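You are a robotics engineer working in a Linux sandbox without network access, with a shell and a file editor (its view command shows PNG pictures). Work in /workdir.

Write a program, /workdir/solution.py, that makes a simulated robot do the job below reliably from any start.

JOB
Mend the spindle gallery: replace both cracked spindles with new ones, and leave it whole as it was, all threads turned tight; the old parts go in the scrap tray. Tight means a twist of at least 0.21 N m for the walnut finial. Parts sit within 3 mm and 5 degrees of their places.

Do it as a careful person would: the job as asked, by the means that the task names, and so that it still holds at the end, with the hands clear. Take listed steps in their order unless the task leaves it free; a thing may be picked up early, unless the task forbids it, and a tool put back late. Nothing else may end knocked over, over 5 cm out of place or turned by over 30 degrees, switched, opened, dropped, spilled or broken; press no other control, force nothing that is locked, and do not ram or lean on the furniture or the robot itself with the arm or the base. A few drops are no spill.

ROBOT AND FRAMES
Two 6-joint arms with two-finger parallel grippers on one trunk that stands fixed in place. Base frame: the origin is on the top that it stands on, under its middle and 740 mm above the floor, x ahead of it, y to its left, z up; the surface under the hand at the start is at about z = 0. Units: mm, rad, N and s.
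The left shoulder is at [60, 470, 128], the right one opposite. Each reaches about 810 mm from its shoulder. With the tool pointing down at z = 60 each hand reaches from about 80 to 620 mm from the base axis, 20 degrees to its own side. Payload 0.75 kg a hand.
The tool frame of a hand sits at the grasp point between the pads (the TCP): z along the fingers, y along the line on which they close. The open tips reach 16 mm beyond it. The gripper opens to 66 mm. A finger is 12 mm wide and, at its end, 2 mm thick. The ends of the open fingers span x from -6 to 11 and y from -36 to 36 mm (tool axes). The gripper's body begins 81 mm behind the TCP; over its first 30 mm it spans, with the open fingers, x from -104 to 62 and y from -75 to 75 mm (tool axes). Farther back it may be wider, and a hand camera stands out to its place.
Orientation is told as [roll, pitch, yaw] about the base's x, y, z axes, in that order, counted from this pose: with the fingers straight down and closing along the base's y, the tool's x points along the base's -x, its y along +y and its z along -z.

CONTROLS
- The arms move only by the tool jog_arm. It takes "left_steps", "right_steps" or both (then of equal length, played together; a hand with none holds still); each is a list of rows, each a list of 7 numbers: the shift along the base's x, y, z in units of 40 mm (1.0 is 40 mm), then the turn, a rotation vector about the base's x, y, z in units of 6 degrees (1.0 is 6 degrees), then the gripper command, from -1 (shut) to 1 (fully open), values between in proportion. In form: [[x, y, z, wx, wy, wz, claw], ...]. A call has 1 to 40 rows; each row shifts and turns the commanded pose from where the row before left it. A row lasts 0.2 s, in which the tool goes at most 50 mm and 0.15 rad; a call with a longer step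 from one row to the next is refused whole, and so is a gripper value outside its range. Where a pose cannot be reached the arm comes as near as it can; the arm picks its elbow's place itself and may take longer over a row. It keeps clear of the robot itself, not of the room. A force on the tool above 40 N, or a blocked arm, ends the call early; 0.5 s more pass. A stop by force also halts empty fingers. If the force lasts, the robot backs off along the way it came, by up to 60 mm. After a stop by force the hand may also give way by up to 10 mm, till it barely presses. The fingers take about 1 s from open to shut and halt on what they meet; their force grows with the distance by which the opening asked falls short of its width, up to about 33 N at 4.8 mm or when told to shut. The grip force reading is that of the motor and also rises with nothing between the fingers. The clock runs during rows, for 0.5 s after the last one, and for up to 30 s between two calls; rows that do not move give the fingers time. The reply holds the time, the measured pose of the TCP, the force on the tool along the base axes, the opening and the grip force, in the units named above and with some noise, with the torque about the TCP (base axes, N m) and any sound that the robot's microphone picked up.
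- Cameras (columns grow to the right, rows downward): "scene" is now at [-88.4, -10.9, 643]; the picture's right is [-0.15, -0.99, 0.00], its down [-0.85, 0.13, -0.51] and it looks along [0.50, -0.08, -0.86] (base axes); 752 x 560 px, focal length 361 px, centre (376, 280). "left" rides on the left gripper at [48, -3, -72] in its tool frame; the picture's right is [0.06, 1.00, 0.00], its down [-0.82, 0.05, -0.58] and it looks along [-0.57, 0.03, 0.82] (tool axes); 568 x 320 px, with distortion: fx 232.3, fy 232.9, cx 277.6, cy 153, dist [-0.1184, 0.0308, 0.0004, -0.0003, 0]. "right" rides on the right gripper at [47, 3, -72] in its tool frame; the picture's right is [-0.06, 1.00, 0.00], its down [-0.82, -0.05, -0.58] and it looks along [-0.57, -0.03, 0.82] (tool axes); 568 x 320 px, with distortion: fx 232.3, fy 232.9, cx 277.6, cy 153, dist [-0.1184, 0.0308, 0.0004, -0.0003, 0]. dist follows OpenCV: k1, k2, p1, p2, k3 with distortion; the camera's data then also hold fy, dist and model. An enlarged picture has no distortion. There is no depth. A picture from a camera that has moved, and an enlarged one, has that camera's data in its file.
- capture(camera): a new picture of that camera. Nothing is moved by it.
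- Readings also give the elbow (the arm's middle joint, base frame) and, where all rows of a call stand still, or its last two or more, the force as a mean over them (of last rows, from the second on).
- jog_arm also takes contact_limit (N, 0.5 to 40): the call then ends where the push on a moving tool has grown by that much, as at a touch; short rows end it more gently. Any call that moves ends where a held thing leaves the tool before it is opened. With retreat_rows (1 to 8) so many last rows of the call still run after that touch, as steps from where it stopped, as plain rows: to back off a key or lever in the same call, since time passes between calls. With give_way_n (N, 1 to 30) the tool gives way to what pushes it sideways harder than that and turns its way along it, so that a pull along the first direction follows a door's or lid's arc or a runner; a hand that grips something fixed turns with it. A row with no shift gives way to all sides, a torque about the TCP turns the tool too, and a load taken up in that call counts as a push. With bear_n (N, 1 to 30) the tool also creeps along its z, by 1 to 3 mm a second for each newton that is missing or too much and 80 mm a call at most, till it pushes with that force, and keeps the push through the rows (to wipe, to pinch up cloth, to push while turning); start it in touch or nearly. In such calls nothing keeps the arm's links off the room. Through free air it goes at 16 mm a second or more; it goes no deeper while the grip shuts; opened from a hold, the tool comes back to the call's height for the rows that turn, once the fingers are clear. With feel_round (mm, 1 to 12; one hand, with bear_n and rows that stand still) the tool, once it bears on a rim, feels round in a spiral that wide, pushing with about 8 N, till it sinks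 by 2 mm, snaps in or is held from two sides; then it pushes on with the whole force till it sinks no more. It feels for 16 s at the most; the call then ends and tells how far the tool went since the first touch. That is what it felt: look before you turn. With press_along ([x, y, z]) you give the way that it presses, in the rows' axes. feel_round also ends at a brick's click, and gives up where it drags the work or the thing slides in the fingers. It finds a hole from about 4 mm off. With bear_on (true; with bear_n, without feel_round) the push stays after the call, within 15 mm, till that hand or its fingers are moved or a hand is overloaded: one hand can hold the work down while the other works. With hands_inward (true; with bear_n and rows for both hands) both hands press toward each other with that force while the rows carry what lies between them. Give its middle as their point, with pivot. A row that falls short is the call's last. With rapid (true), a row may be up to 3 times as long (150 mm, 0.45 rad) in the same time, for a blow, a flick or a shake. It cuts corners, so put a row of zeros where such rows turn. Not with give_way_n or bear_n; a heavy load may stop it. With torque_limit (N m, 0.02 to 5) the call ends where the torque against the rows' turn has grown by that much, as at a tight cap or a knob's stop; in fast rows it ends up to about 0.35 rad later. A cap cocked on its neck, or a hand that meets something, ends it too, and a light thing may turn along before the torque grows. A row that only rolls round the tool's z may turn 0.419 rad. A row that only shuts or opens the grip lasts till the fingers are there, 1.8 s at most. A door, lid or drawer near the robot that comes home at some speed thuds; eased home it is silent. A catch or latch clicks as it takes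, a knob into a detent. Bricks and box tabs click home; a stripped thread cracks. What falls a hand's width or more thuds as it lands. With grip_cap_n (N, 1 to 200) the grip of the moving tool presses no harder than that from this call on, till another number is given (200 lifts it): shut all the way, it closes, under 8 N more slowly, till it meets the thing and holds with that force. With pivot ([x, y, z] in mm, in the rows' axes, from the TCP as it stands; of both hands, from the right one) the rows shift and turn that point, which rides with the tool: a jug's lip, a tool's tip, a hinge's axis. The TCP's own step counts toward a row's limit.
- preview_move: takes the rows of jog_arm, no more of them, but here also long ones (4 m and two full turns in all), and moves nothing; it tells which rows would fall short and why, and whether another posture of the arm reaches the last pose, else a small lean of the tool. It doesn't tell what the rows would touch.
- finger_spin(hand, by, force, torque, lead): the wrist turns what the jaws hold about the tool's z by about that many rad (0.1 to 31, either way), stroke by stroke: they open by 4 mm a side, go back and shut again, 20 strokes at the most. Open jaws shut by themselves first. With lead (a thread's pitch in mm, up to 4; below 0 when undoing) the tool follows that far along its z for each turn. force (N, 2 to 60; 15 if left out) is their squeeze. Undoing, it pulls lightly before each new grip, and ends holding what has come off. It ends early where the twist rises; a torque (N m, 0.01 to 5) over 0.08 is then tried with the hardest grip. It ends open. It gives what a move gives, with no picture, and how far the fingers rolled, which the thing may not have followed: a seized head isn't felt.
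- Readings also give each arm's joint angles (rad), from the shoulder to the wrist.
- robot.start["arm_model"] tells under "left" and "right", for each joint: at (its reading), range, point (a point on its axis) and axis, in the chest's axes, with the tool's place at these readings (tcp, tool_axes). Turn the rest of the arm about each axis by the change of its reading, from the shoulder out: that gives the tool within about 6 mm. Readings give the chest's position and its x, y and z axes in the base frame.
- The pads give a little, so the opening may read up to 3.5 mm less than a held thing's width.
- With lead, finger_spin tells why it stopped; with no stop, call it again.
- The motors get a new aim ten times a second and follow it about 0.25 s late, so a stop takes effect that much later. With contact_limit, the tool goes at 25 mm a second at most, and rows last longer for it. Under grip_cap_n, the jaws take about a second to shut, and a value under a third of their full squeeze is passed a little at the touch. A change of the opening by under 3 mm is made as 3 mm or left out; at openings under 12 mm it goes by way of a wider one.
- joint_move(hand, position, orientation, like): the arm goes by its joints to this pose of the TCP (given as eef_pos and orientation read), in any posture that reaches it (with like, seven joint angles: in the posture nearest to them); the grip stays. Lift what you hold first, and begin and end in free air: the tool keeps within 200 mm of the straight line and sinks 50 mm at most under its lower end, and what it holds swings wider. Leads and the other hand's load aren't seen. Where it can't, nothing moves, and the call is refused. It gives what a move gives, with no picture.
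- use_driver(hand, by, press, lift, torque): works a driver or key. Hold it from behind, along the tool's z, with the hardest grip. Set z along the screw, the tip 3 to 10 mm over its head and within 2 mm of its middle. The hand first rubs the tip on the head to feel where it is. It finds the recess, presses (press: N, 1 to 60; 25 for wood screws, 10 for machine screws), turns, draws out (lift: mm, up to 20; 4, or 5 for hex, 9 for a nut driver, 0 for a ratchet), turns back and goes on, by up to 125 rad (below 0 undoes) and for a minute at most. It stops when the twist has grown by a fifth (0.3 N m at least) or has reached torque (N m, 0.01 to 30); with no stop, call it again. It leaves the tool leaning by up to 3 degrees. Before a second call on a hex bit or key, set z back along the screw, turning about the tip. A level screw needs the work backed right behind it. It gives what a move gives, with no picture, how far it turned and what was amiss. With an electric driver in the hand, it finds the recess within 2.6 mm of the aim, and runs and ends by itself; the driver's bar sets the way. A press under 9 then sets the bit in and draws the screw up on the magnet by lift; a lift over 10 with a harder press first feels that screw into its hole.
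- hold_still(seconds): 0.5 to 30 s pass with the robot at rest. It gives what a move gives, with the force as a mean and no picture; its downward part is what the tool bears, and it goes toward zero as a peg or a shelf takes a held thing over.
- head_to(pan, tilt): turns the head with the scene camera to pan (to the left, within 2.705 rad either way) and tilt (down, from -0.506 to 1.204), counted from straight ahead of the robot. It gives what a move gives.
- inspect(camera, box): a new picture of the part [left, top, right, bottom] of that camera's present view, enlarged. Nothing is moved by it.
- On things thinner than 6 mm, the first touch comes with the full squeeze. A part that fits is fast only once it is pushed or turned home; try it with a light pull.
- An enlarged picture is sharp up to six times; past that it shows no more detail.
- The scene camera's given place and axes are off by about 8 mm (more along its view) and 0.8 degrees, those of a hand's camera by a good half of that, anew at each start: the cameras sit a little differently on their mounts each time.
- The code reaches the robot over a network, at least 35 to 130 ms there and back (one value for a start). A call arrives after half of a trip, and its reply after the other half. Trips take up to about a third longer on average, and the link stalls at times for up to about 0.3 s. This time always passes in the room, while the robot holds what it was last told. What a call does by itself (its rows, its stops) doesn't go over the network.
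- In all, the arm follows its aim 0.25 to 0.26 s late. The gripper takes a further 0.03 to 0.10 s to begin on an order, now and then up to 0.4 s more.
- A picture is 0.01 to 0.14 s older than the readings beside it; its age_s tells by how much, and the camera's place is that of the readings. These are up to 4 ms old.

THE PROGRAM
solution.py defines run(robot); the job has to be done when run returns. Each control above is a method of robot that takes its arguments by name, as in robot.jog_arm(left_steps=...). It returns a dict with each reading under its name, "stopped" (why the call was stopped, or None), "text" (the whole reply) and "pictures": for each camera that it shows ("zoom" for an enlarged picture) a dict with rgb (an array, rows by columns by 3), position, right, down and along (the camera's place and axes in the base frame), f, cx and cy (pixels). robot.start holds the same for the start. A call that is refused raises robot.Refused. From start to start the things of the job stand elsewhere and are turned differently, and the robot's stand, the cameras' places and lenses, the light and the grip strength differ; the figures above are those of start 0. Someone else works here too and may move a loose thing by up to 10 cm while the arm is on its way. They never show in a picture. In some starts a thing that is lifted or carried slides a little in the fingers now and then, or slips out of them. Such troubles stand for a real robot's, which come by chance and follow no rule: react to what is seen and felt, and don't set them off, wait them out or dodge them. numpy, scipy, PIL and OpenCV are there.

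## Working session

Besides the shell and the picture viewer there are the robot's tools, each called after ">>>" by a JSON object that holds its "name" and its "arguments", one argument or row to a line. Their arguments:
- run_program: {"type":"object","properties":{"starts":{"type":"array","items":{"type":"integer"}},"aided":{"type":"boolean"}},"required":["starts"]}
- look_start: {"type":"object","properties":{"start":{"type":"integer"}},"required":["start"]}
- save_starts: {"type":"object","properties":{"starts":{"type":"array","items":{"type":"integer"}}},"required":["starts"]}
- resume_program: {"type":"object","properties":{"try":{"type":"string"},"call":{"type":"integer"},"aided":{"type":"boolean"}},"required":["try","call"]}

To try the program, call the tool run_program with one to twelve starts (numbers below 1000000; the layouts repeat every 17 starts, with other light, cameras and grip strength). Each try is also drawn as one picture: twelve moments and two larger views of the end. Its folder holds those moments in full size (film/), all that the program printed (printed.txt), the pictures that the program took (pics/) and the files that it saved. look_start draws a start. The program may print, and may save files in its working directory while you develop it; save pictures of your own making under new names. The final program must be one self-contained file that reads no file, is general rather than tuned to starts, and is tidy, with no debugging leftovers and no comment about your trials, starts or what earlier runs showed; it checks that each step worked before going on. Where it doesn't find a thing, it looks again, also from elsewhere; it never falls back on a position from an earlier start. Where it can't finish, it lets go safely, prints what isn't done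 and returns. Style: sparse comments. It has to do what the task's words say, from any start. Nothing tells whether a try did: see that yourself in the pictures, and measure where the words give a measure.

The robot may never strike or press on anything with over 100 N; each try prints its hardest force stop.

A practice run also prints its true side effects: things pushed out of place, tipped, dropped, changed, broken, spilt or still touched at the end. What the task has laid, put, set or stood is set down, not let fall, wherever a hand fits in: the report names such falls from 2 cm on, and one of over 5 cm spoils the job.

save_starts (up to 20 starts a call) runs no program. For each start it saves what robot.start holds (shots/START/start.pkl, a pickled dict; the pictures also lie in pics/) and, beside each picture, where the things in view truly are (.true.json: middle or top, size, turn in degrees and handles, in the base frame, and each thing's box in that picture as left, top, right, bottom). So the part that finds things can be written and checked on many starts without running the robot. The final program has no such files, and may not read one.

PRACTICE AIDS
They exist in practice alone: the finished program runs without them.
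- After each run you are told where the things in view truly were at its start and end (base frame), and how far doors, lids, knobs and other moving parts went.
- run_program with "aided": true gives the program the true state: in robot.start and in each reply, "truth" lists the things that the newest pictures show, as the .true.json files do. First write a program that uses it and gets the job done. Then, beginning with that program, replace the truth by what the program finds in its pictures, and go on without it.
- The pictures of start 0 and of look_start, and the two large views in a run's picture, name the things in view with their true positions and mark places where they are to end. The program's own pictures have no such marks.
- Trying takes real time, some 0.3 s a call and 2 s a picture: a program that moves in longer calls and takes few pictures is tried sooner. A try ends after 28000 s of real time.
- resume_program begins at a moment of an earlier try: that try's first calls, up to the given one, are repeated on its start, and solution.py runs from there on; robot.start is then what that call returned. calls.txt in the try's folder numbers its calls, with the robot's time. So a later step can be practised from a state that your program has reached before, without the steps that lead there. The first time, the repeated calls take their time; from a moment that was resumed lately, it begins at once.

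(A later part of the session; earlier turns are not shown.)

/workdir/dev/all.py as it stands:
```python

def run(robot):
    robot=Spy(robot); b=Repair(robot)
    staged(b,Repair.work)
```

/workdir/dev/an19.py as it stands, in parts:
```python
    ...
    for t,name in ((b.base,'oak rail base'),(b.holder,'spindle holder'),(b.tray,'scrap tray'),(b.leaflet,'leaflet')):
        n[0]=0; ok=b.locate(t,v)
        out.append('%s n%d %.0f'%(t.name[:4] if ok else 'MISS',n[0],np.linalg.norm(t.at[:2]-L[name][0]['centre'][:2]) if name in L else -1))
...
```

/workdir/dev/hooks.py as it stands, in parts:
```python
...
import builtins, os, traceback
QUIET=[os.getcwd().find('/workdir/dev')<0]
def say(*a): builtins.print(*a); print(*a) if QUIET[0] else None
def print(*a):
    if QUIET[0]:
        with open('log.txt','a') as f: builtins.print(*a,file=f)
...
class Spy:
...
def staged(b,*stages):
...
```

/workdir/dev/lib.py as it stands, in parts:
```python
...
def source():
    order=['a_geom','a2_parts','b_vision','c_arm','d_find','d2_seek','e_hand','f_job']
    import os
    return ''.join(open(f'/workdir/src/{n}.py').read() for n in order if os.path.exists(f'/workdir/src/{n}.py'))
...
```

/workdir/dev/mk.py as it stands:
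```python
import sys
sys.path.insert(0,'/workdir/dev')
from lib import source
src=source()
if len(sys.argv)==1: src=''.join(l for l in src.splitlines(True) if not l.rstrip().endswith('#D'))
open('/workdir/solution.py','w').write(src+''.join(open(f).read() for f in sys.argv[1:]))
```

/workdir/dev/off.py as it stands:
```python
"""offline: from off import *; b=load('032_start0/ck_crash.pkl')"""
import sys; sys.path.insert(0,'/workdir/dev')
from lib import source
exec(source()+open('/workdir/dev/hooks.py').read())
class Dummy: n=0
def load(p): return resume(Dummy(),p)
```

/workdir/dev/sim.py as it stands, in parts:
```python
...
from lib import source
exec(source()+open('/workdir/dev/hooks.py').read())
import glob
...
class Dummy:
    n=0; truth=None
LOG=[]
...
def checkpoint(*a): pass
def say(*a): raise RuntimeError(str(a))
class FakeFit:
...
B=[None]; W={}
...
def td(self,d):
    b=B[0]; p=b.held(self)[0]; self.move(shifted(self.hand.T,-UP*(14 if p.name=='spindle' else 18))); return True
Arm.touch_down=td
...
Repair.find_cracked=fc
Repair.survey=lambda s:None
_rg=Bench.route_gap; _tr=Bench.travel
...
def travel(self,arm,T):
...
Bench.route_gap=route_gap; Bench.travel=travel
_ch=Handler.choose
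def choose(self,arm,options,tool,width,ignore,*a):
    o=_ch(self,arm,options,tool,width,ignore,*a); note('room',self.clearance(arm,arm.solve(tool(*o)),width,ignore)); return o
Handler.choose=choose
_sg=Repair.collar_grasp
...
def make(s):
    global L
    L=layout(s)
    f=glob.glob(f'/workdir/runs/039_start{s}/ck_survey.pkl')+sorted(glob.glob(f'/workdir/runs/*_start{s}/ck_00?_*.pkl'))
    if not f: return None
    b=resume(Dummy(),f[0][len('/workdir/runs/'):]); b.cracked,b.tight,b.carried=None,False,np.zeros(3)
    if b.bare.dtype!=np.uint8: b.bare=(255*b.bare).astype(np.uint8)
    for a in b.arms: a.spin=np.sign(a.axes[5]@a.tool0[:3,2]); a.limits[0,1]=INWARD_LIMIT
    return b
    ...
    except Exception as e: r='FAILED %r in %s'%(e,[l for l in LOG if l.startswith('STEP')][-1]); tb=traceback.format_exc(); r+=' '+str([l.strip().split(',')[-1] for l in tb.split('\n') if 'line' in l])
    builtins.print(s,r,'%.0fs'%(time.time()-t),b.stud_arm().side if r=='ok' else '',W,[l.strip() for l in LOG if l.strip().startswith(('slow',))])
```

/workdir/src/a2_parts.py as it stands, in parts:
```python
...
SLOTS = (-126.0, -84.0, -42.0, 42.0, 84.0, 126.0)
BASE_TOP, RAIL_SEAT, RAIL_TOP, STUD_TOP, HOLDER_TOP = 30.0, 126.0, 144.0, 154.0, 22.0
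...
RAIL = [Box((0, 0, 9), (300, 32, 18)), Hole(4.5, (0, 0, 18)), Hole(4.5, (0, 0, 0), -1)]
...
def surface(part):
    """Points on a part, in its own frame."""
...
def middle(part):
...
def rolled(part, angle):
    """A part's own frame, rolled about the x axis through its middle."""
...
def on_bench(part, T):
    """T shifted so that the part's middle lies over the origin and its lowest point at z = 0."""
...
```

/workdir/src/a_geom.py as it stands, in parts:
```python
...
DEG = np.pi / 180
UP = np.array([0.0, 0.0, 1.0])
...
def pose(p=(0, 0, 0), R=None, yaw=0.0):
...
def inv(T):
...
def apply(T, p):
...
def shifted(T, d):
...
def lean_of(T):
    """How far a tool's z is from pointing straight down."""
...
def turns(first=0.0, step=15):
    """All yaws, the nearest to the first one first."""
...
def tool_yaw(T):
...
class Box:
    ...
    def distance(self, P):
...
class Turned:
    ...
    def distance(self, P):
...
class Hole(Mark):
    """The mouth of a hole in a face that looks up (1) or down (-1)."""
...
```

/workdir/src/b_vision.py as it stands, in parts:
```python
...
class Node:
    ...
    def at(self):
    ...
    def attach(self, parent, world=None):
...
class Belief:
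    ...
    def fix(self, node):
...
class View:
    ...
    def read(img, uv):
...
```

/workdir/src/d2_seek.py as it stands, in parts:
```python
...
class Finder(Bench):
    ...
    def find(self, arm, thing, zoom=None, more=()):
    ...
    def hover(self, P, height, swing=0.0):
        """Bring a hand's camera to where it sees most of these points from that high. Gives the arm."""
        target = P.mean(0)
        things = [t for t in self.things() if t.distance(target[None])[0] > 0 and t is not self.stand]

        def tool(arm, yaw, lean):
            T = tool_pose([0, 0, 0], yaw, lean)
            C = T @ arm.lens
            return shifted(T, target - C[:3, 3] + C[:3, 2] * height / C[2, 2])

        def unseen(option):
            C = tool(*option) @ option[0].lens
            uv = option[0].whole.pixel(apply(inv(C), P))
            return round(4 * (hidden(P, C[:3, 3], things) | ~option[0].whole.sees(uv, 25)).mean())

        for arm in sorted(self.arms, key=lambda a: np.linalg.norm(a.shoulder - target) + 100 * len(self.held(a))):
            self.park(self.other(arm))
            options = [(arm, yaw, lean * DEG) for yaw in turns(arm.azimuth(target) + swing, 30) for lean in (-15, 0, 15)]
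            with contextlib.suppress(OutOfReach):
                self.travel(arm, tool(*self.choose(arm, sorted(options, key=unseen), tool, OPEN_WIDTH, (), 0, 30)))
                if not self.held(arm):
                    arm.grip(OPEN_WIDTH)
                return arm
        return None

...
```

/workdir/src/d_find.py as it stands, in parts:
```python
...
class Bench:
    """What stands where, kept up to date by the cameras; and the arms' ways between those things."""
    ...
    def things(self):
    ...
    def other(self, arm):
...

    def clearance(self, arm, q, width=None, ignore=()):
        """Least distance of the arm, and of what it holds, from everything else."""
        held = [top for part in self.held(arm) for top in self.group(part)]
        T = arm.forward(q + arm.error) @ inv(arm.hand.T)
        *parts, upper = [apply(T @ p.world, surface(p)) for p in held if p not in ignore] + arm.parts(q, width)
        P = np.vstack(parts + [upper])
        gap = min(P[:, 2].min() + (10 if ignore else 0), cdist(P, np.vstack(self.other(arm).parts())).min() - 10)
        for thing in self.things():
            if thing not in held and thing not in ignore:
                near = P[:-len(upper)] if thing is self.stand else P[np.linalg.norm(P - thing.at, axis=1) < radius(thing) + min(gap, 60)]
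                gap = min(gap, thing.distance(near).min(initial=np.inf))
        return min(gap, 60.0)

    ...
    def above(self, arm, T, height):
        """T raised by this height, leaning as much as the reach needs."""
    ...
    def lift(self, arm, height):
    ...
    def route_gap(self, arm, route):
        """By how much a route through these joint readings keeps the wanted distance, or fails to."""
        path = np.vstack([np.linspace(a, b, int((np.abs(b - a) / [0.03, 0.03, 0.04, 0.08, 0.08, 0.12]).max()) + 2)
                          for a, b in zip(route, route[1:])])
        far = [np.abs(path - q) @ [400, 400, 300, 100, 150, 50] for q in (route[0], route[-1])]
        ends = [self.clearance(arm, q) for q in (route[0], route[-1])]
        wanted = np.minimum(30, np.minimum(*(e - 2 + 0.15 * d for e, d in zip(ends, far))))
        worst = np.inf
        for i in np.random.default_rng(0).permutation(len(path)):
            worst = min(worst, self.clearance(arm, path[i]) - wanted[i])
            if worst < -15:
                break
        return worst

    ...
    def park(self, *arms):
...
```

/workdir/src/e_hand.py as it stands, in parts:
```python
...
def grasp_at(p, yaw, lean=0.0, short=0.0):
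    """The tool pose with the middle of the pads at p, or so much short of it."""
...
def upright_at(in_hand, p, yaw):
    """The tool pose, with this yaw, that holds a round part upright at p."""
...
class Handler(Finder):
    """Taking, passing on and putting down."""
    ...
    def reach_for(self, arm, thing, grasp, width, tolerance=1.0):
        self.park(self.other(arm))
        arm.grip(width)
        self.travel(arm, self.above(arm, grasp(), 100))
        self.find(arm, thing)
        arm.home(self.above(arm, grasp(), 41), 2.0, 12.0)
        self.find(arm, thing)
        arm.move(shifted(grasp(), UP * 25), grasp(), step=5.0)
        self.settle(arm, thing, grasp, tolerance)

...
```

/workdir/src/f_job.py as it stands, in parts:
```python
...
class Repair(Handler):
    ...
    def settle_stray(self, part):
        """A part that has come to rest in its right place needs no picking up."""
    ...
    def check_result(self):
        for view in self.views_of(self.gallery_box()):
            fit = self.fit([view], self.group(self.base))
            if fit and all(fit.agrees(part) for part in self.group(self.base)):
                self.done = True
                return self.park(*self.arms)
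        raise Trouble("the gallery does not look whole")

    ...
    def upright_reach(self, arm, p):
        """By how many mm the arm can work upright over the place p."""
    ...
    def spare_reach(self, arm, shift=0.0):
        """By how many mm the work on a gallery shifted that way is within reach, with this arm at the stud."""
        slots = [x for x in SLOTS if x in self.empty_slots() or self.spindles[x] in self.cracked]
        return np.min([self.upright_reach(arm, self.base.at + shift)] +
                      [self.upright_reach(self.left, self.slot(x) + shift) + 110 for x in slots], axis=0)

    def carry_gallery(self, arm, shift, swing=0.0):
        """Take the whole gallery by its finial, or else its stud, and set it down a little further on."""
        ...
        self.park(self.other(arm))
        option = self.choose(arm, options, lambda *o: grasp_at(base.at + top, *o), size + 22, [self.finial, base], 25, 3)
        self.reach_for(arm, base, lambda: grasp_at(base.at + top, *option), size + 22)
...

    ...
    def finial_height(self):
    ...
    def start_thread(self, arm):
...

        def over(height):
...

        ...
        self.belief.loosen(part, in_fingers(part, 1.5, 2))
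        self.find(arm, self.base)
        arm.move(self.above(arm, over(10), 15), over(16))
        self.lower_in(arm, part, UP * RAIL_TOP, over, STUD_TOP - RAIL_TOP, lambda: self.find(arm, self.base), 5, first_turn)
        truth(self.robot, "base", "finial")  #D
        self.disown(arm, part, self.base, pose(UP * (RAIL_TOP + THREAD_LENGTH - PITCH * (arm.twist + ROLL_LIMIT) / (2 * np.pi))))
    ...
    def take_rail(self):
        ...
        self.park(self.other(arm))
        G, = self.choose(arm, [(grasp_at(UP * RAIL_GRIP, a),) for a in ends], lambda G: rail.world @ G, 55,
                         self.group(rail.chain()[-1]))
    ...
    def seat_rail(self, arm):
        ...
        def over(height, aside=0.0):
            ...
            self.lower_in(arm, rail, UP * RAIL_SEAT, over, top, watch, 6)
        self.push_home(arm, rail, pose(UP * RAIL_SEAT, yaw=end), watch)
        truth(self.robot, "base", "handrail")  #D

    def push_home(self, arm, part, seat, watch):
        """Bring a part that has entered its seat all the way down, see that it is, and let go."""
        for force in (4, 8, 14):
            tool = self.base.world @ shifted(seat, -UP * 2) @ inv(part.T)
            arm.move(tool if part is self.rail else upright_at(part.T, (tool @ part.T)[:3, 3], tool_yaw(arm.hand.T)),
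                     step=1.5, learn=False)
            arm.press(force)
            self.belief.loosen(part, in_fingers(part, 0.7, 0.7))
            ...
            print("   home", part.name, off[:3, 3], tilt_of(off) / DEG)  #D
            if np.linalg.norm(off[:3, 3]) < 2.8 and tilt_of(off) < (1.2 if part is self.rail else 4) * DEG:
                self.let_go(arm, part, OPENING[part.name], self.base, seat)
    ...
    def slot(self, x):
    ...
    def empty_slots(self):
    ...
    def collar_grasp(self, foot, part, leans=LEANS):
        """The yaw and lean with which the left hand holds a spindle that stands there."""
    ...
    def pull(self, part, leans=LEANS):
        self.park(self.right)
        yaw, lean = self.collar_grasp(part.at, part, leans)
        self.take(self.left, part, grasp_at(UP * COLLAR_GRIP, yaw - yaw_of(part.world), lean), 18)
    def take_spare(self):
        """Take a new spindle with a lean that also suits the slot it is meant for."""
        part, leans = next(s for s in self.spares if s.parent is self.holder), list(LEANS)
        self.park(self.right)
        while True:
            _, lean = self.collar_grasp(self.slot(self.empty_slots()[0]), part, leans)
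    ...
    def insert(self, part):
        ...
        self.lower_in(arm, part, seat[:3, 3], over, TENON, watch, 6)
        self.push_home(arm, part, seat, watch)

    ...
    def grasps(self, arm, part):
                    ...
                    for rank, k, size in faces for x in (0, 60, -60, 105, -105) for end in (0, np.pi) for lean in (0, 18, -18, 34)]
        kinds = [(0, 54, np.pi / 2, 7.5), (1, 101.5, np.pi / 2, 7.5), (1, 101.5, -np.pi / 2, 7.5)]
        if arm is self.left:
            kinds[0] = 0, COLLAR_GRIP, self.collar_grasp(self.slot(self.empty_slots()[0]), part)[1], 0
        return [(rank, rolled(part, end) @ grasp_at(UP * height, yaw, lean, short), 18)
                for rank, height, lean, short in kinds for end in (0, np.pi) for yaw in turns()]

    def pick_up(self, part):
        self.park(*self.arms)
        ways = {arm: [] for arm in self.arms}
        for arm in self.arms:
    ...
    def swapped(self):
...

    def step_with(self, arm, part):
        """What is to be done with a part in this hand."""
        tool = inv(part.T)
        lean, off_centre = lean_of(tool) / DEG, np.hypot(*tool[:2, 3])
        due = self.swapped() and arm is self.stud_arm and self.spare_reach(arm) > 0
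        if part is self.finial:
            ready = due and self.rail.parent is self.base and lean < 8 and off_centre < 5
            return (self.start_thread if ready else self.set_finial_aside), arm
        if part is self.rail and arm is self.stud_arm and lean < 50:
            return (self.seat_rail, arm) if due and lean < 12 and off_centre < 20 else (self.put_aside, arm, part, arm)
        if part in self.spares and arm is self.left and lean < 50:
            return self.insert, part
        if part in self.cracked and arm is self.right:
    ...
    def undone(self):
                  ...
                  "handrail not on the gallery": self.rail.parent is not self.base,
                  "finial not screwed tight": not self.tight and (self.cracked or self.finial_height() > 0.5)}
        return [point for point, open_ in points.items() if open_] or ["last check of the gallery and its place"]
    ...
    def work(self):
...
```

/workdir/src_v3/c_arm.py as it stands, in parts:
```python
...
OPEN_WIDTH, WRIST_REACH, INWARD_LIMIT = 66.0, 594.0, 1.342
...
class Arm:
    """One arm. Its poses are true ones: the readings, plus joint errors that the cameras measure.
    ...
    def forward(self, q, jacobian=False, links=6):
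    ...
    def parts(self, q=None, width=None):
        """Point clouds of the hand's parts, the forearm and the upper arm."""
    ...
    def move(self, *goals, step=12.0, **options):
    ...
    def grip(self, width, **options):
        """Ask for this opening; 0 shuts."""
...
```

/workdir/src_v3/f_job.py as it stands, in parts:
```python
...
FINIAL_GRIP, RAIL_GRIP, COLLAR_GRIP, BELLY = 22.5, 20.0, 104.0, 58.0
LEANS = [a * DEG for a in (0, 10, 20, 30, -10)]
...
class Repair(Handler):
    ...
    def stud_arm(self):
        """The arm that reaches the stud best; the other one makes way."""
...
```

```bash
cd /workdir; cat > dev/sub.py <<'EOF'
def sub(f,a,b,n=1):
    f='/workdir/'+f; s=open(f).read(); assert s.count(a)==n,(f,a,s.count(a)); open(f,'w').write(s.replace(a,b))
G,P,V,A,D,S,E,J=['src/%s.py'%n for n in ['a_geom','a2_parts','b_vision','c_arm','d_find','d2_seek','e_hand','f_job']]
EOF
cd dev; python3 - <<'EOF'
from sub import *
sub(J,'''        slots = [x for x in SLOTS if x in self.empty_slots() or self.spindles[x] in self.cracked]
''','''        slots = [x for x in SLOTS if self.spindles[x] in self.cracked and not self.swapped()]
''')
sub(D,'''        """Least distance of the arm, and of what it holds, from everything else."""''','''        """Least distance of the arm, and of what it holds, from the bench and the things."""''')
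sub(D,'''    def clearance(self, arm, q, width=None, ignore=()):''','''    def clearance(self, arm, q, width=None, ignore=(), other_arm=None):''')
sub(D,'''        gap = min(P[:, 2].min() + (10 if ignore else 0), cdist(P, np.vstack(self.other(arm).parts())).min() - 10)
''','''        gap = P[:, 2].min() + (10 if ignore else 0)
        if other_arm is not None:
            gap = min(gap, cdist(P, other_arm).min() - 10)
''')
sub(D,'''        ends = [self.clearance(arm, q) for q in (route[0], route[-1])]''','''        other = np.vstack(self.other(arm).parts())
        ends = [self.clearance(arm, q, other_arm=other) for q in (route[0], route[-1])]''')
sub(D,'self.clearance(arm, path[i]) - wanted[i]','self.clearance(arm, path[i], other_arm=other) - wanted[i]')
sub(S,'''            self.park(self.other(arm))
            options = [(arm,''','''            options = [(arm,''')
sub(S,'''                self.travel(arm, tool(*self.choose(arm, sorted(options, key=unseen), tool, OPEN_WIDTH, (), 0, 30)))
''','''                option = self.choose(arm, sorted(options, key=unseen), tool, OPEN_WIDTH, (), 0, 30)
                self.park(self.other(arm))
                self.travel(arm, tool(*option))
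''')
sub(J,'''        self.park(self.other(arm))
        option = self.choose(arm, options, lambda *o: grasp_at(base''','''        option = self.choose(arm, options, lambda *o: grasp_at(base''')
sub(J,'''        self.park(self.other(arm))
        G, = self''','''        G, = self''')
sub(J,'''        self.park(self.right)
        yaw, lean = self.collar''','''        yaw, lean = self.collar''')
sub(J,'''list(LEANS)
        self.park(self.right)
''','''list(LEANS)
''')
sub(J,'''        self.park(*self.arms)
        ways = {arm''','''        ways = {arm''')
sub(J,'''        self.push_home(arm, rail, pose(UP * RAIL_SEAT, yaw=end), watch)''','''        self.push_home(arm, rail, pose(UP * RAIL_SEAT, yaw=end), over, watch)''')
sub(J,'self.push_home(arm, part, seat, watch)','self.push_home(arm, part, seat, over, watch)')
sub(J,'def push_home(self, arm, part, seat, watch):','def push_home(self, arm, part, seat, over, watch):')
sub(J,'''            tool = self.base.world @ shifted(seat, -UP * 2) @ inv(part.T)
            arm.move(tool if part is self.rail else upright_at(part.T, (tool @ part.T)[:3, 3], tool_yaw(arm.hand.T)),
                     step=1.5, learn=False)
''','''            arm.move(over(-2), step=1.5, learn=False)
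''')
sub(J,'if np.linalg.norm(off[:3, 3]) < 2.8 and','if off[2, 3] < 2.2 and')
sub(J,'''"finial not screwed tight": not self.tight and (self.cracked or self.finial_height() > 0.5)}''','''"finial not screwed tight": not self.tight}''')
sub(J,'''        self.find(arm, self.base)
        arm.move(self.above(arm, over(10), 15), over(16))''','''        self.find(arm, self.base)
        if not self.well_held(part):
            return
        arm.move(self.above(arm, over(10), 15), over(16))''')
sub(J,'''        self.find(arm, self.base)
        arm.move(self.above(arm, over(30), 12), over(33))''','''        self.find(arm, self.base)
        if not self.well_held(rail):
            return
        arm.move(self.above(arm, over(30), 12), over(33))''')
sub(J,'''    def step_with(self, arm, part):
        """What is to be done with a part in this hand."""
        tool = inv(part.T)
        lean, off_centre = lean_of(tool) / DEG, np.hypot(*tool[:2, 3])
        due = self.swapped() and arm is self.stud_arm and self.spare_reach(arm) > 0
        if part is self.finial:
            ready = due and self.rail.parent is self.base and lean < 8 and off_centre < 5
            return (self.start_thread if ready else self.set_finial_aside), arm
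        if part is self.rail and arm is self.stud_arm and lean < 50:
            return (self.seat_rail, arm) if due and lean < 12 and off_centre < 20 else (self.put_aside, arm, part, arm)
        if part in self.spares and arm is self.left and lean < 50:
''','''    def well_held(self, part):
        """Whether the finial or the handrail sits straight enough in the fingers to go on the stud."""
        tool, (lean, offset) = inv(part.T), (6, 4) if part is self.finial else (12, 20)
        print("   held", part.name, "%.1f" % (lean_of(tool) / DEG), tool[:3, 3])  #D
        return lean_of(tool) < lean * DEG and np.hypot(*tool[:2, 3]) < offset

    def step_with(self, arm, part):
        """What is to be done with a part in this hand."""
        from_above = lean_of(inv(part.T)) < 50 * DEG
        due = self.swapped() and arm is self.stud_arm and self.spare_reach(arm) > 0 and self.well_held(part)
        if part is self.finial:
            return (self.start_thread if due and self.rail.parent is self.base else self.set_finial_aside), arm
        if part is self.rail and arm is self.stud_arm and from_above:
            return (self.seat_rail, arm) if due else (self.put_aside, arm, part, arm)
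        if part in self.spares and arm is self.left and from_above:
''')
open('hooks.py','a').write('''
Hole.facing=1
_resume=resume
def resume(robot,path):
    b=_resume(robot,path)
    if not hasattr(b,'strays'):
        b.strays=[]; b.cracked=b.cracked or []; b.home=shifted(b.base.T,-getattr(b,'carried',0)); b.in_doubt=b.done=False; b.tight=getattr(b,'tight',False)
        b.rail.shapes=list(RAIL); b.stud_arm=max(b.arms,key=lambda a:b.upright_reach(a,b.base.at))
        for x,s in list(b.spindles.items()):
            if s in b.spares: b.spindles[x]=b.cracked[[k for k in b.spindles if b.spindles[k] in b.spares+b.cracked].index(x)]
    return b
''')
EOF
python3 - <<'EOF'
s=open('/workdir/dev/sim.py').read()
s=s.replace("b.cracked,b.tight,b.carried=None,False,np.zeros(3)","b.cracked,b.tight=[],False")
s=s.replace("def say(*a): raise RuntimeError(str(a))","def say(*a):\n    LOG.append(' '.join(str(x) for x in a))\n    if a[0] in('TROUBLE','GIVING UP'): raise RuntimeError(str(a))")
s=s.replace("Repair.survey=lambda s:None","Repair.check_result=lambda s:setattr(s,'done',True)\ndef ex(self,part):\n    self.hover(apply(part.world, surface(part)), 270 if part is self.rail else 190) or say('TROUBLE','no hover'); return True\nFinder.examine=ex")
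s=s.replace("_ch=Handler.choose","_ch=Bench.choose").replace("Handler.choose=choose","Bench.choose=choose").replace("b.stud_arm().side","b.stud_arm.side")
s=s.replace("self.move(shifted(self.hand.T,-UP*(14 if p.name=='spindle' else 18)))","self.move(shifted(self.hand.T,-UP*18))")
s=s.replace("[l.strip() for l in LOG if l.strip().startswith(('slow',))]","[l.strip() for l in LOG if l.strip().startswith(('slow','meet')[:1+(s==0)])]")
open('/workdir/dev/sim.py','w').write(s)
EOF
time python3 sim.py 0 4 15 2>&1 | cut -c1-900
```

```text
0 ok 11s right {'margin': (0.082, 'pick_up'), 'reach': (4.073, 'unscrew'), 'route': (0.238, 'take_rail'), 'tries': (-3.0, 'put_aside'), 'room': (7.22, 'scrap'), '-lean': (-10.0, 'pull'), 'off': (16.446, 'take_spare')} ['meet [249.98 -21.44 255.03] [-0.   -0.71 -0.71] [-0.    0.71 -0.71] [ 6.5  -3.75 56.5 ] [-0.87  0.5  -0.  ]', 'meet [249.87 -22.66 256.74] [-0.   -0.77 -0.64] [-0.    0.77 -0.64] [ 7.24 -1.94 56.5 ] [-0.97  0.26 -0.  ]']
4 ok 11s left {'margin': (0.056, 'seat_rail'), 'reach': (8.839, 'insert'), 'route': (0.139, 'take_rail'), 'tries': (-23.0, 'seat_rail'), 'room': (6.988, 'scrap'), '-lean': (-0.0, 'pull'), 'off': (35.123, 'pull')} ['slow take_rail left [428. 392. 120.] 13 0', 'slow seat_rail left [145.  32. 196.] 23 8']
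Traceback (most recent call last):
  File "/workdir/dev/sim.py", line 84, in <module>
    b=B[0]=make(s); LOG.clear(); W.clear(); t=time.time()
           ~~~~^^^
  File "/workdir/dev/sim.py", line 78, in make
    b=resume(Dummy(),f[0][len('/workdir/runs/'):]); b.cracked,b.tight=[],False
  File "<string>", line 2271, in resume
AttributeError: 'Repair' object has no attribute 'cracked'
real	0m22.585s
user	0m22.595s
sys	0m0.100s
```

```bash
cd /workdir/dev; sed -i 's/b.cracked=b.cracked or \[\]/b.cracked=getattr(b,"cracked",0) or []/' hooks.py; (python3 sim.py 1 2 3 5 6 7 8 9 > /tmp/a.txt 2>&1 &  python3 sim.py 10 11 12 13 14 15 16 >/tmp/b.txt 2>&1; wait); cat /tmp/a.txt /tmp/b.txt | cut -c1-420
```

```text
1 ok 11s right {'margin': (0.08, 'set_finial_aside'), 'reach': (4.611, 'insert'), 'route': (0.291, 'scrap'), 'tries': (-3.0, 'put_aside'), 'room': (7.22, 'scrap'), '-lean': (-20.0, 'pull'), 'off': (22.362, 'pull')} []
2 ok 11s left {'margin': (0.07, 'seat_rail'), 'reach': (4.905, 'pull'), 'route': (0.076, 'take_rail'), 'tries': (-6.0, 'put_aside'), 'room': (6.98, 'scrap'), '-lean': (-10.0, 'pull'), 'off': (34.07, 'take_spare')} []
3 ok 13s left {'margin': (0.152, 'seat_rail'), 'reach': (6.178, 'pull'), 'route': (0.198, 'put_aside'), 'tries': (-10.0, 'set_finial_aside'), 'room': (6.98, 'scrap'), '-lean': (-0.0, 'pull'), 'off': (28.065, 'take_spare')} ['slow set_finial_aside left [510. 320.  61.] 10 2', 'slow seat_rail left [234.  36. 196.] 10 2']
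5 ok 10s left {'margin': (0.039, 'put_aside'), 'reach': (4.256, 'pull'), 'route': (0.277, 'start_thread'), 'tries': (-6.0, 'seat_rail'), 'room': (6.981, 'scrap'), '-lean': (-0.0, 'pull'), 'off': (32.037, 'take_spare')} []
6 ok 11s right {'margin': (0.069, 'seat_rail'), 'reach': (4.747, 'pull'), 'route': (0.186, 'take_spare'), 'tries': (-4.0, 'put_aside'), 'room': (6.98, 'scrap'), '-lean': (-10.0, 'pull'), 'off': (31.885, 'pull')} []
7 ok 11s left {'room': (5.751, 'bring_within_reach'), 'margin': (0.103, 'take_rail'), 'reach': (6.855, 'insert'), 'route': (0.519, 'take_rail'), 'tries': (-6.0, 'take_rail'), '-lean': (-0.0, 'pull'), 'off': (31.756, 'take_spare')} []
8 ok 11s left {'margin': (0.072, 'take_rail'), 'reach': (4.332, 'unscrew'), 'route': (0.06, 'scrap'), 'tries': (-6.0, 'take_rail'), 'room': (6.981, 'scrap'), '-lean': (-0.0, 'pull'), 'off': (30.845, 'pull')} []
9 ok 10s right {'margin': (0.093, 'start_thread'), 'reach': (5.958, 'insert'), 'route': (0.435, 'set_finial_aside'), 'tries': (-4.0, 'put_aside'), 'room': (6.852, 'pick_up'), '-lean': (-20.0, 'pull'), 'off': (11.257, 'pull')} []
10 ok 11s right {'margin': (0.049, 'take_spare'), 'reach': (4.286, 'pull'), 'route': (0.072, 'insert'), 'tries': (-4.0, 'set_finial_aside'), 'room': (6.98, 'scrap'), '-lean': (-10.0, 'pull'), 'off': (30.983, 'pull')} []
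11 ok 11s right {'margin': (0.05, 'take_rail'), 'reach': (5.504, 'insert'), 'route': (0.633, 'pass_on'), 'tries': (-3.0, 'put_aside'), 'room': (6.307, 'pick_up'), '-lean': (-20.0, 'pull'), 'off': (2.998, 'take_spare')} []
12 ok 12s left {'margin': (0.086, 'scrap'), 'reach': (4.758, 'pull'), 'route': (0.201, 'start_thread'), 'tries': (-6.0, 'take_rail'), 'room': (6.981, 'scrap'), '-lean': (-0.0, 'pull'), 'off': (36.883, 'take_spare')} []
13 ok 10s left {'margin': (0.06, 'pull'), 'reach': (34.581, 'insert'), 'route': (0.295, 'take_rail'), 'tries': (-11.0, 'take_rail'), 'room': (7.22, 'scrap'), '-lean': (-0.0, 'pull'), 'off': (35.159, 'take_spare')} ['slow take_rail left [197. 240. 120.] 11 0']
14 ok 10s left {'room': (6.981, 'scrap'), 'margin': (0.045, 'take_rail'), 'reach': (6.566, 'insert'), 'route': (0.149, 'insert'), 'tries': (-6.0, 'take_rail'), '-lean': (-10.0, 'pull'), 'off': (31.147, 'take_spare')} []
15 ok 12s left {'room': (6.981, 'scrap'), 'margin': (0.076, 'put_aside'), 'reach': (6.052, 'pull'), 'route': (0.351, 'unscrew'), 'tries': (-12.0, 'take_rail'), '-lean': (-20.0, 'pull'), 'off': (31.304, 'pull')} ['slow take_rail left [381.  73. 246.] 12 2']
16 ok 12s left {'margin': (0.046, 'insert'), 'reach': (4.915, 'insert'), 'route': (0.104, 'insert'), 'tries': (-11.0, 'take_rail'), 'room': (6.981, 'scrap'), '-lean': (-10.0, 'pull'), 'off': (31.385, 'take_spare')} ['slow pass_on left [250. -23. 257.] 9 1', 'slow take_rail left [422. 369. 120.] 11 1']
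```

```bash
cd /workdir/dev; cat > sim2.py <<'EOF'
"""kinematic recovery tests: python3 sim2.py seed0 seed1 [kinds]"""
src=open('/workdir/dev/sim.py').read().split("if __name__")[0]; exec(src)
_take=Handler.take
ST={}
def take(self,arm,part,G,size):
    _take(self,arm,part,G,size)
    kind='spare' if part in self.spares else part.name
    if kind==ST['kind'] and not ST.get('done'):
        ST['n']-=1
        if ST['n']>=0: return
        rng=ST['rng']; ST['done']=len(LOG); p0=part.at*[1,1,0]
        part.attach(None); self.belief.fix(part); arm.load=0; arm.claw=1; arm.width=50
        self.lift(arm,max(1,270-arm.hand.at[2])); self.park(*self.arms)
        k=rng.integers(4)
        R=rolled(part,k*np.pi/2) if part is self.rail else LYING if part.name=='spindle' or k else pose()
        for _ in range(2000):
            T=pose(p0+rng.normal(0,60,3)*[1,1,0],yaw=rng.uniform(0,7))@on_bench(part,R); P=apply(T,surface(part))
            if min(t.distance(P).min() for t in self.things())>2 and P[:,0].min()>0: break
        part.T=T; self.placed=self.placed+[part]; self.strays=[part]; ST['desc']='k%d %s gap %.0f'%(k,apply(T,middle(part))[:2].round(),min(t.distance(P).min() for t in self.things() if t is not part))
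        ST['part']=part
        if part in self.cracked: self.settle_stray(part)
Handler.take=take
_ns=Repair.next_step
def ns(self):
    s=_ns(self)
    if ST.get('done') and not self.strays and s[0].__name__ not in('pick_up','pass_on','put_aside','set_finial_aside') and ST.get('fin'): self.done=True; return (lambda:None),
    if ST.get('done') and s[0].__name__ in('scrap','insert','seat_rail','start_thread','put_aside','set_finial_aside'): ST['fin']=True
    return s
Repair.next_step=ns
a=sys.argv[1:]; kinds=a[2:] or ['finial','handrail','spindle','spare']
for seed in range(int(a[0]),int(a[1])):
    rng=np.random.default_rng(seed); s=seed%17; ST.clear(); ST.update(rng=rng,kind=kinds[seed%len(kinds)],n=rng.integers(2))
    b=B[0]=make(s); LOG.clear(); W.clear(); t=time.time()
    try: b.work(); r='ok'
    except Exception as e: r='FAILED %s'%(str(e)[:130],)
    if r!='ok' and 'TROUBLE' not in r: r+=traceback.format_exc()[-600:]
    L2=LOG[ST.get('done',0):]
    builtins.print(seed,ST['kind'],ST.get('desc'),b.stud_arm.side[0],r,'%.0fs'%(time.time()-t),' '.join(l.split()[1][:9] if l.startswith('STEP') else l.split()[1][0].upper()+l.split()[-1] for l in L2 if l.startswith('STEP') or l.strip().startswith('pick ')),flush=True)
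EOF
(timeout 560 python3 sim2.py 0 24 > /tmp/a.txt 2>&1 & timeout 560 python3 sim2.py 24 48 >/tmp/b.txt 2>&1; wait); cat /tmp/a.txt /tmp/b.txt | sort -k2,2 -s | cut -c1-300
```

```text
0 finial None r ok 11s unscrew set_finia take_rail put_aside fc pull pass_on scrap pull pass_on scrap take_spar insert take_spar insert take_rail seat_rail pick_up R0 start_thr screw_dow <lambda>
4 finial None l ok 11s unscrew set_finia take_rail put_aside fc pull pass_on scrap pull pass_on scrap take_spar insert take_spar insert take_rail seat_rail pick_up L0 start_thr screw_dow <lambda>
8 finial None l ok 13s unscrew set_finia take_rail put_aside fc pull pass_on scrap pull pass_on scrap take_spar insert take_spar insert take_rail seat_rail pick_up L0 start_thr screw_dow <lambda>
12 finial None l ok 12s unscrew set_finia take_rail put_aside fc pull pass_on scrap pull pass_on scrap take_spar insert take_spar insert take_rail seat_rail pick_up L0 start_thr screw_dow <lambda>
16 finial None l ok 12s unscrew set_finia take_rail put_aside fc pull pass_on scrap pull pass_on scrap take_spar insert take_spar insert take_rail seat_rail pick_up L0 start_thr screw_dow <lambda>
20 finial None l ok 13s unscrew set_finia take_rail put_aside fc pull pass_on scrap pull pass_on scrap take_spar insert take_spar insert take_rail seat_rail pick_up L0 start_thr screw_dow <lambda>
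24 finial k1 [181. 110.] gap 120 l ok 13s pick_up L0 set_finia pick_up L38 set_finia pick_up L0 <lambda>
28 finial None r ok 10s unscrew set_finia take_rail put_aside fc pull pass_on scrap pull pass_on scrap take_spar insert take_spar insert take_rail seat_rail pick_up R0 start_thr screw_dow <lambda>
32 finial None l ok 13s bring_wit unscrew set_finia take_rail put_aside fc pull pass_on scrap pull pass_on scrap take_spar insert take_spar insert take_rail seat_rail pick_up L0 start_thr screw_dow put_back <lambda>
36 finial k0 [153. 124.] gap 69 l ok 16s pick_up L15 set_finia pick_up L0 <lambda>
40 finial None r ok 11s unscrew set_finia take_rail put_aside fc pull pass_on scrap pull pass_on scrap take_spar insert take_spar insert take_rail seat_rail pick_up R0 start_thr screw_dow <lambda>
44 finial None r ok 11s unscrew set_finia take_rail put_aside fc pull pass_on scrap pull pass_on scrap take_spar insert take_spar insert take_rail seat_rail pick_up R0 start_thr screw_dow <lambda>
1 handrail k2 [ 460. -123.] gap 13 r ok 9s pick_up R0 pass_on pass_on put_aside <lambda>
5 handrail k3 [213. 106.] gap 12 l ok 10s pick_up R0 pass_on seat_rail pick_up L0 <lambda>
9 handrail k3 [372.  55.] gap 16 r ok 10s pick_up L18 pass_on put_aside <lambda>
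13 handrail k3 [152. 219.] gap 5 l ok 12s pick_up L0 pass_on pass_on seat_rail pick_up L0 <lambda>
17 handrail k3 [ 171. -210.] gap 8 r ok 14s pick_up R0 pass_on pass_on seat_rail pick_up R0 <lambda>
21 handrail k3 [290. -60.] gap 7 l ok 7s pick_up R18 pass_on put_aside <lambda>
25 handrail k0 [175. 133.] gap 27 l ok 11s pick_up L0 seat_rail pick_up L0 <lambda>
29 handrail k0 [243. 130.] gap 9 l ok 12s pick_up L0 seat_rail pick_up L0 <lambda>
33 handrail k1 [480. 364.] gap 16 l ok 13s pick_up L0 pass_on pass_on seat_rail pick_up L0 <lambda>
37 handrail k2 [169.  -2.] gap 27 l ok 10s pick_up R0 pass_on put_aside <lambda>
41 handrail k3 [330. 167.] gap 25 l ok 15s pick_up L0 pass_on pass_on seat_rail pick_up L0 <lambda>
45 handrail k2 [ 413. -392.] gap 27 r ok 11s pick_up R0 pass_on pass_on seat_rail pick_up R0 <lambda>
 11s pick_up
 10s pick_up
 8s pick_up
 10s pick_up
 6s pick_up
 9s pick_up
 7s pick_up
 10s pick_up
 10s pick_up
3 spare k0 [131. 179.] gap 31 l FAILED 'Dummy' object has no attribute 'Refused'NoneType: None
7 spare k2 [170. 279.] gap 3 l ok 12s pick_up L0 pass_on pass_on insert <lambda>
11 spare k0 [220. 336.] gap 9 r FAILED 'Dummy' object has no attribute 'Refused'NoneType: None
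15 spare k2 [192. 338.] gap 20 l ok 13s pick_up L0 pass_on pass_on insert <lambda>
19 spare k1 [121. 280.] gap 9 l ok 12s pick_up L0 pass_on pass_on insert <lambda>
23 spare k2 [274. 195.] gap 26 r ok 11s pick_up L0 pass_on pass_on insert <lambda>
27 spare k2 [ 62. 164.] gap 11 r FAILED 'Dummy' object has no attribute 'Refused'NoneType: None
31 spare k3 [117. 247.] gap 17 l ok 10s pick_up L0 pass_on pass_on insert <lambda>
35 spare k1 [333. 361.] gap 7 r ok 12s pick_up L0 pass_on pass_on insert <lambda>
39 spare k2 [206. 339.] gap 16 l ok 10s pick_up L0 pass_on pass_on insert <lambda>
43 spare k2 [207. 163.] gap 4 r FAILED 'Dummy' object has no attribute 'Refused'NoneType: None
47 spare k2 [342. 427.] gap 7 l ok 8s pick_up L0 pass_on pass_on insert <lambda>
2 spindle k1 [318. -58.] gap 14 l ok 9s pick_up R15 scrap <lambda>
6 spindle k2 [278. 101.] gap 7 r ok 9s pick_up L0 pass_on scrap <lambda>
10 spindle k3 [152. -69.] gap 28 r ok 10s pick_up R15 scrap <lambda>
14 spindle k3 [94. 14.] gap 22 l FAILED 'Dummy' object has no attribute 'Refused'NoneType: None
18 spindle k1 [235. -30.] gap 13 r ok 10s pick_up R0 scrap <lambda>
22 spindle k1 [301. -49.] gap 10 l ok 8s pick_up R0 scrap <lambda>
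26 spindle k1 [167.  -2.] gap 29 r ok 9s pick_up R0 scrap <lambda>
30 spindle k0 [413.  92.] gap 3 l FAILED 'Dummy' object has no attribute 'Refused'NoneType: None
34 spindle k0 [167. -12.] gap 16 r FAILED 'Dummy' object has no attribute 'Refused'NoneType: None
38 spindle k1 [272.  59.] gap 6 l FAILED 'Dummy' object has no attribute 'Refused'NoneType: None
42 spindle k3 [254. 164.] gap 6 l ok 10s pick_up L15 pass_on scrap <lambda>
46 spindle k3 [402.  23.] gap 8 l FAILED 'Dummy' object has no attribute 'Refused'NoneType: None
```

```bash
cd /workdir/dev; sed -i 's/    n=0; truth=None/    n=0; truth=None; Refused=KeyboardInterrupt/' sim.py; sed -i "s/for seed in range(int(a\[0\]),int(a\[1\])):/for seed in (range(int(a[0]),int(a[1])) if a[1]!='-' else map(int,a[0].split(','))):/; s/n=rng.integers(2))/n=rng.integers(2)*(kinds[seed%len(kinds)]!='finial'))/" sim2.py; (python3 sim2.py 3,11,27,43,14 - > /tmp/a.txt 2>&1 & python3 sim2.py 30,34,38,46 - >/tmp/b.txt 2>&1; wait); cat /tmp/a.txt /tmp/b.txt | cut -c1-300
```

```text
3 spare k0 [131. 179.] gap 31 l FAILED ('TROUBLE', 7, 'pick_up', Trouble('neither hand can get at the spindle')) 11s pick_up
11 spare k0 [220. 336.] gap 9 r FAILED ('TROUBLE', 7, 'pick_up', Trouble('neither hand can get at the spindle')) 10s pick_up
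27 spare k2 [ 62. 164.] gap 11 r FAILED ('TROUBLE', 7, 'pick_up', Trouble('neither hand can get at the spindle')) 10s pick_up
43 spare k2 [207. 163.] gap 4 r FAILED ('TROUBLE', 7, 'pick_up', Trouble('neither hand can get at the spindle')) 10s pick_up
14 spindle k3 [94. 14.] gap 22 l FAILED ('TROUBLE', 7, 'pick_up', Trouble('neither hand can get at the spindle')) 7s pick_up
30 spindle k0 [413.  92.] gap 3 l FAILED ('TROUBLE', 7, 'pick_up', Trouble('neither hand can get at the spindle')) 6s pick_up
34 spindle k0 [167. -12.] gap 16 r FAILED ('TROUBLE', 7, 'pick_up', Trouble('neither hand can get at the spindle')) 9s pick_up
38 spindle k1 [272.  59.] gap 6 l FAILED ('TROUBLE', 7, 'pick_up', Trouble('neither hand can get at the spindle')) 6s pick_up
46 spindle k3 [402.  23.] gap 8 l FAILED ('TROUBLE', 7, 'pick_up', Trouble('neither hand can get at the spindle')) 10s pick_up
```

```bash
cd /workdir/dev; python3 - <<'EOF'
from sub import *
sub(J,'''        kinds = [(0, 54, np.pi / 2, 7.5), (1, 101.5, np.pi / 2, 7.5), (1, 101.5, -np.pi / 2, 7.5)]
        if arm is self.left:
            kinds[0] = 0, COLLAR_GRIP, self.collar_grasp(self.slot(self.empty_slots()[0]), part)[1], 0
        return [(rank, rolled(part, end) @ grasp_at(UP * height, yaw, lean, short), 18)
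                for rank, height, lean, short in kinds for end in (0, np.pi) for yaw in turns()]
''','''        ranks = {54: 2, 101.5: 1} if arm is self.left else {54: 0, 101.5: 1}
        kinds = [(rank + abs(slant) / 20, height, (90 + slant) * DEG * side, 7.5) for height, rank in ranks.items()
                 for slant in (0, 18, -18, 33, -33) for side in ((1, -1) if height > 54 else (1,))]
        if arm is self.left:
            kinds.append((0, COLLAR_GRIP, self.collar_grasp(self.slot(self.empty_slots()[0]), part)[1], 0))
        return [(rank, rolled(part, end) @ grasp_at(UP * height, yaw, lean, short), 18)
                for rank, height, lean, short in kinds for end in (0, np.pi) for yaw in turns()]
''')
sub(J,'''        if part in self.spares and arm is self.left and from_above:''','''        if part in self.spares and arm is self.left and from_above:''')
EOF
cat > drop.py <<'EOF'

DROP={}
_own=Handler.own
def own(self,arm,part):
    first=not isinstance(part.parent,Hand) and part not in self.strays
    _own(self,arm,part); rng=DROP['rng']; kind='spare' if part in self.spares else part.name
    DROP['at']=None
    if first and DROP['left'] and rng.random()<DROP['p'].get(kind,0):
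        DROP['at']=(arm,arm.hand.at[2]+rng.uniform(25,125 if part.name=='spindle' else 75),kind)
Handler.own=own
_play2=Arm.play
def play2(self,path,*a,**k):
    at=DROP.get('at')
    if at and at[0] is self and self.load and self.claw==-1:
        i=[i for i,q in enumerate(path) if self.forward(q+self.error)[2,3]>at[1]]
        if i:
            _play2(self,path[:i[0]+1],*a,**k); DROP['at']=None; DROP['left']-=1; say('DROP',at[2],self.robot.n,self.hand.at)
            self.grip(self.width+DROP['rng'].uniform(5,9)); self.grip(0); say('not dropped?'); return None
    return _play2(self,path,*a,**k)
Arm.play=play2
def run(robot):
    robot=Spy(robot); DROP.update(rng=np.random.default_rng(int(np.abs(robot.start['left_eef_pos']).sum()*10)),left=3,p=dict(finial=.3,handrail=.3,spindle=.3,spare=.3))
    b=Repair(robot); staged(b,Repair.work)
EOF
cd ..; python3 dev/mk.py dev/hooks.py dev/all.py; cd dev; sed -i 's/r=R(); r.start=\(.*\); b=Repair(r); L=layout(s); v=b.view(pic=r.start\[.pictures.\]\[.scene.\]); out=\[\]/r=R(); r.start=\1; b=Repair(r); L=layout(s); v=b.plain=b.view(pic=r.start["pictures"]["scene"]); out=[]; b.views_of=lambda P:[]/; s/b.locate(t,v)/b.locate(t)/' an19.py; (python3 an19.py > /tmp/a.txt 2>&1 & python3 sim2.py 3,11,27,43,14,30,34,38,46 - >/tmp/b.txt 2>&1; wait); cat /tmp/a.txt /tmp/b.txt | cut -c1-300
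```

```text
2001|gall n2 4|hold n2 5|scra n2 -1|leaf n2 -1|[-1. -1.  4.]   2002|gall n3 10|hold n2 11|scra n2 13|leaf n2 14|[-3.  1.  8.]
2003|gall n2 12|hold n2 14|scra n4 9|leaf n11 30|[-1. -3. -8.]   2004|gall n2 15|hold n2 16|scra n2 14|leaf n7 19|[ 2.  3. -7.]
2005|gall n4 2|hold n2 1|scra n2 3|leaf n2 3|[  0.  -4. -14.]   2006|gall n2 15|hold n2 15|scra n3 19|leaf n8 50|[-0.  6.  9.]
2007|gall n2 8|hold n2 9|scra n2 9|leaf n2 30|[-1.  1.  0.]   2008|gall n2 3|hold n2 1|scra n4 3|leaf n9 84|[-0. -3. -7.]
2009|gall n2 11|hold n2 10|scra n2 11|leaf n2 -1|[ 1. -0.  4.]   2010|gall n2 1|hold n2 3|scra n2 1|leaf n2 5|[ 3. -1.  5.]
2011|gall n2 11|hold n2 11|scra n2 13|leaf n2 13|[  0.  -1. -14.]   2012|gall n2 14|hold n2 15|scra n2 13|leaf n2 14|[ 2. -2.  2.]
2013|gall n2 5|hold n2 3|scra n2 5|leaf n10 47|[0. 1. 2.]   2014|gall n2 10|hold n2 13|scra n2 10|leaf n10 133|[-0.  1.  4.]
2015|gall n2 14|hold n3 14|scra n2 14|leaf n2 11|[-1. -2.  6.]   2016|gall n2 11|hold n2 12|scra n2 10|leaf n7 10|[  2.  -5. -13.]
2017|gall n2 4|hold n2 4|scra n2 2|leaf n2 10|[ 5. -1. -6.]   2018|gall n2 7|hold n2 11|scra n2 -1|leaf n2 -1|[-1. -4. -3.]
2019|gall n2 8|hold n2 8|scra n2 7|leaf n2 8|[-3. -2.  5.]   2020|gall n2 4|hold n2 4|scra n4 5|leaf n2 4|[-1. -1.  1.]
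2021|gall n2 9|hold n2 10|scra n2 8|leaf n12 10|[-1. -0.  3.]   2022|gall n2 2|hold n2 5|scra n2 5|leaf n2 9|[ 1. -0. -2.]
2023|gall n2 8|hold n2 9|scra n4 7|leaf n6 44|[1. 2. 8.]   2024|gall n2 3|hold n2 1|scra n2 5|leaf n2 2|[ -1.  -4. -13.]
2025|gall n2 3|hold n2 4|scra n4 7|leaf n3 5|[-0. -1. -4.]   2026|gall n2 4|hold n2 6|scra n2 6|leaf n2 3|[ 1. -1.  2.]
2027|gall n2 15|hold n2 16|scra n2 -1|leaf n2 16|[ 3. -1.  7.]   2028|gall n2 11|hold n2 13|scra n2 8|leaf n4 11|[ 3.  1. -1.]
2029|gall n2 6|hold n2 8|scra n4 6|leaf n7 7|[ 2.  1. -6.]   2030|gall n2 11|hold n2 12|scra n2 9|leaf n11 14|[ -1.   0. -10.]
2031|gall n2 6|hold n2 7|scra n2 6|leaf n2 132|[-2.  4.  6.]   2032|gall n9 6|hold n2 6|scra n2 7|leaf n2 9|[ 1.  0. -5.]
2033|gall n2 8|hold n2 10|scra n2 9|leaf n7 10|[ 2. -2. -3.]   2034|gall n2 4|hold n2 5|scra n2 4|leaf n2 5|[2. 0. 6.]
2035|gall n2 8|hold n2 7|scra n2 -1|leaf n2 -1|[-2. -0.  9.]   2036|gall n2 10|hold n2 15|scra n2 9|leaf n10 153|[0. 1. 9.]
2037|gall n2 5|hold n2 5|scra n4 10|leaf n2 7|[-1.  1. -9.]   2038|gall n2 9|hold n2 8|scra n2 5|MISS n6 635|[ 1.  1. 10.]
2039|gall n2 1|hold n9 3|scra n2 5|leaf n2 3|[-1. -1.  1.]   2040|gall n2 14|hold n2 14|scra n4 16|leaf n2 28|[ 4. -0. -4.]
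3 spare k0 [131. 179.] gap 31 l ok 15s pick_up L18 pass_on pass_on insert <lambda>
11 spare k0 [220. 336.] gap 9 r FAILED ('TROUBLE', 7, 'pick_up', Trouble('neither hand can get at the spindle')) 12s pick_up
27 spare k2 [ 62. 164.] gap 11 r ok 13s pick_up L33 pass_on pass_on insert <lambda>
43 spare k2 [207. 163.] gap 4 r ok 14s pick_up L15 pass_on pass_on insert <lambda>
14 spindle k3 [94. 14.] gap 22 l FAILED ('TROUBLE', 7, 'pick_up', Trouble('neither hand can get at the spindle')) 9s pick_up
30 spindle k0 [413.  92.] gap 3 l ok 7s pick_up R23 scrap <lambda>
34 spindle k0 [167. -12.] gap 16 r FAILED ('TROUBLE', 7, 'pick_up', Trouble('neither hand can get at the spindle')) 11s pick_up
38 spindle k1 [272.  59.] gap 6 l FAILED ('TROUBLE', 7, 'pick_up', Trouble('neither hand can get at the spindle')) 8s pick_up
46 spindle k3 [402.  23.] gap 8 l FAILED ('TROUBLE', 7, 'pick_up', Trouble('neither hand can get at the spindle')) 11s pick_up
```

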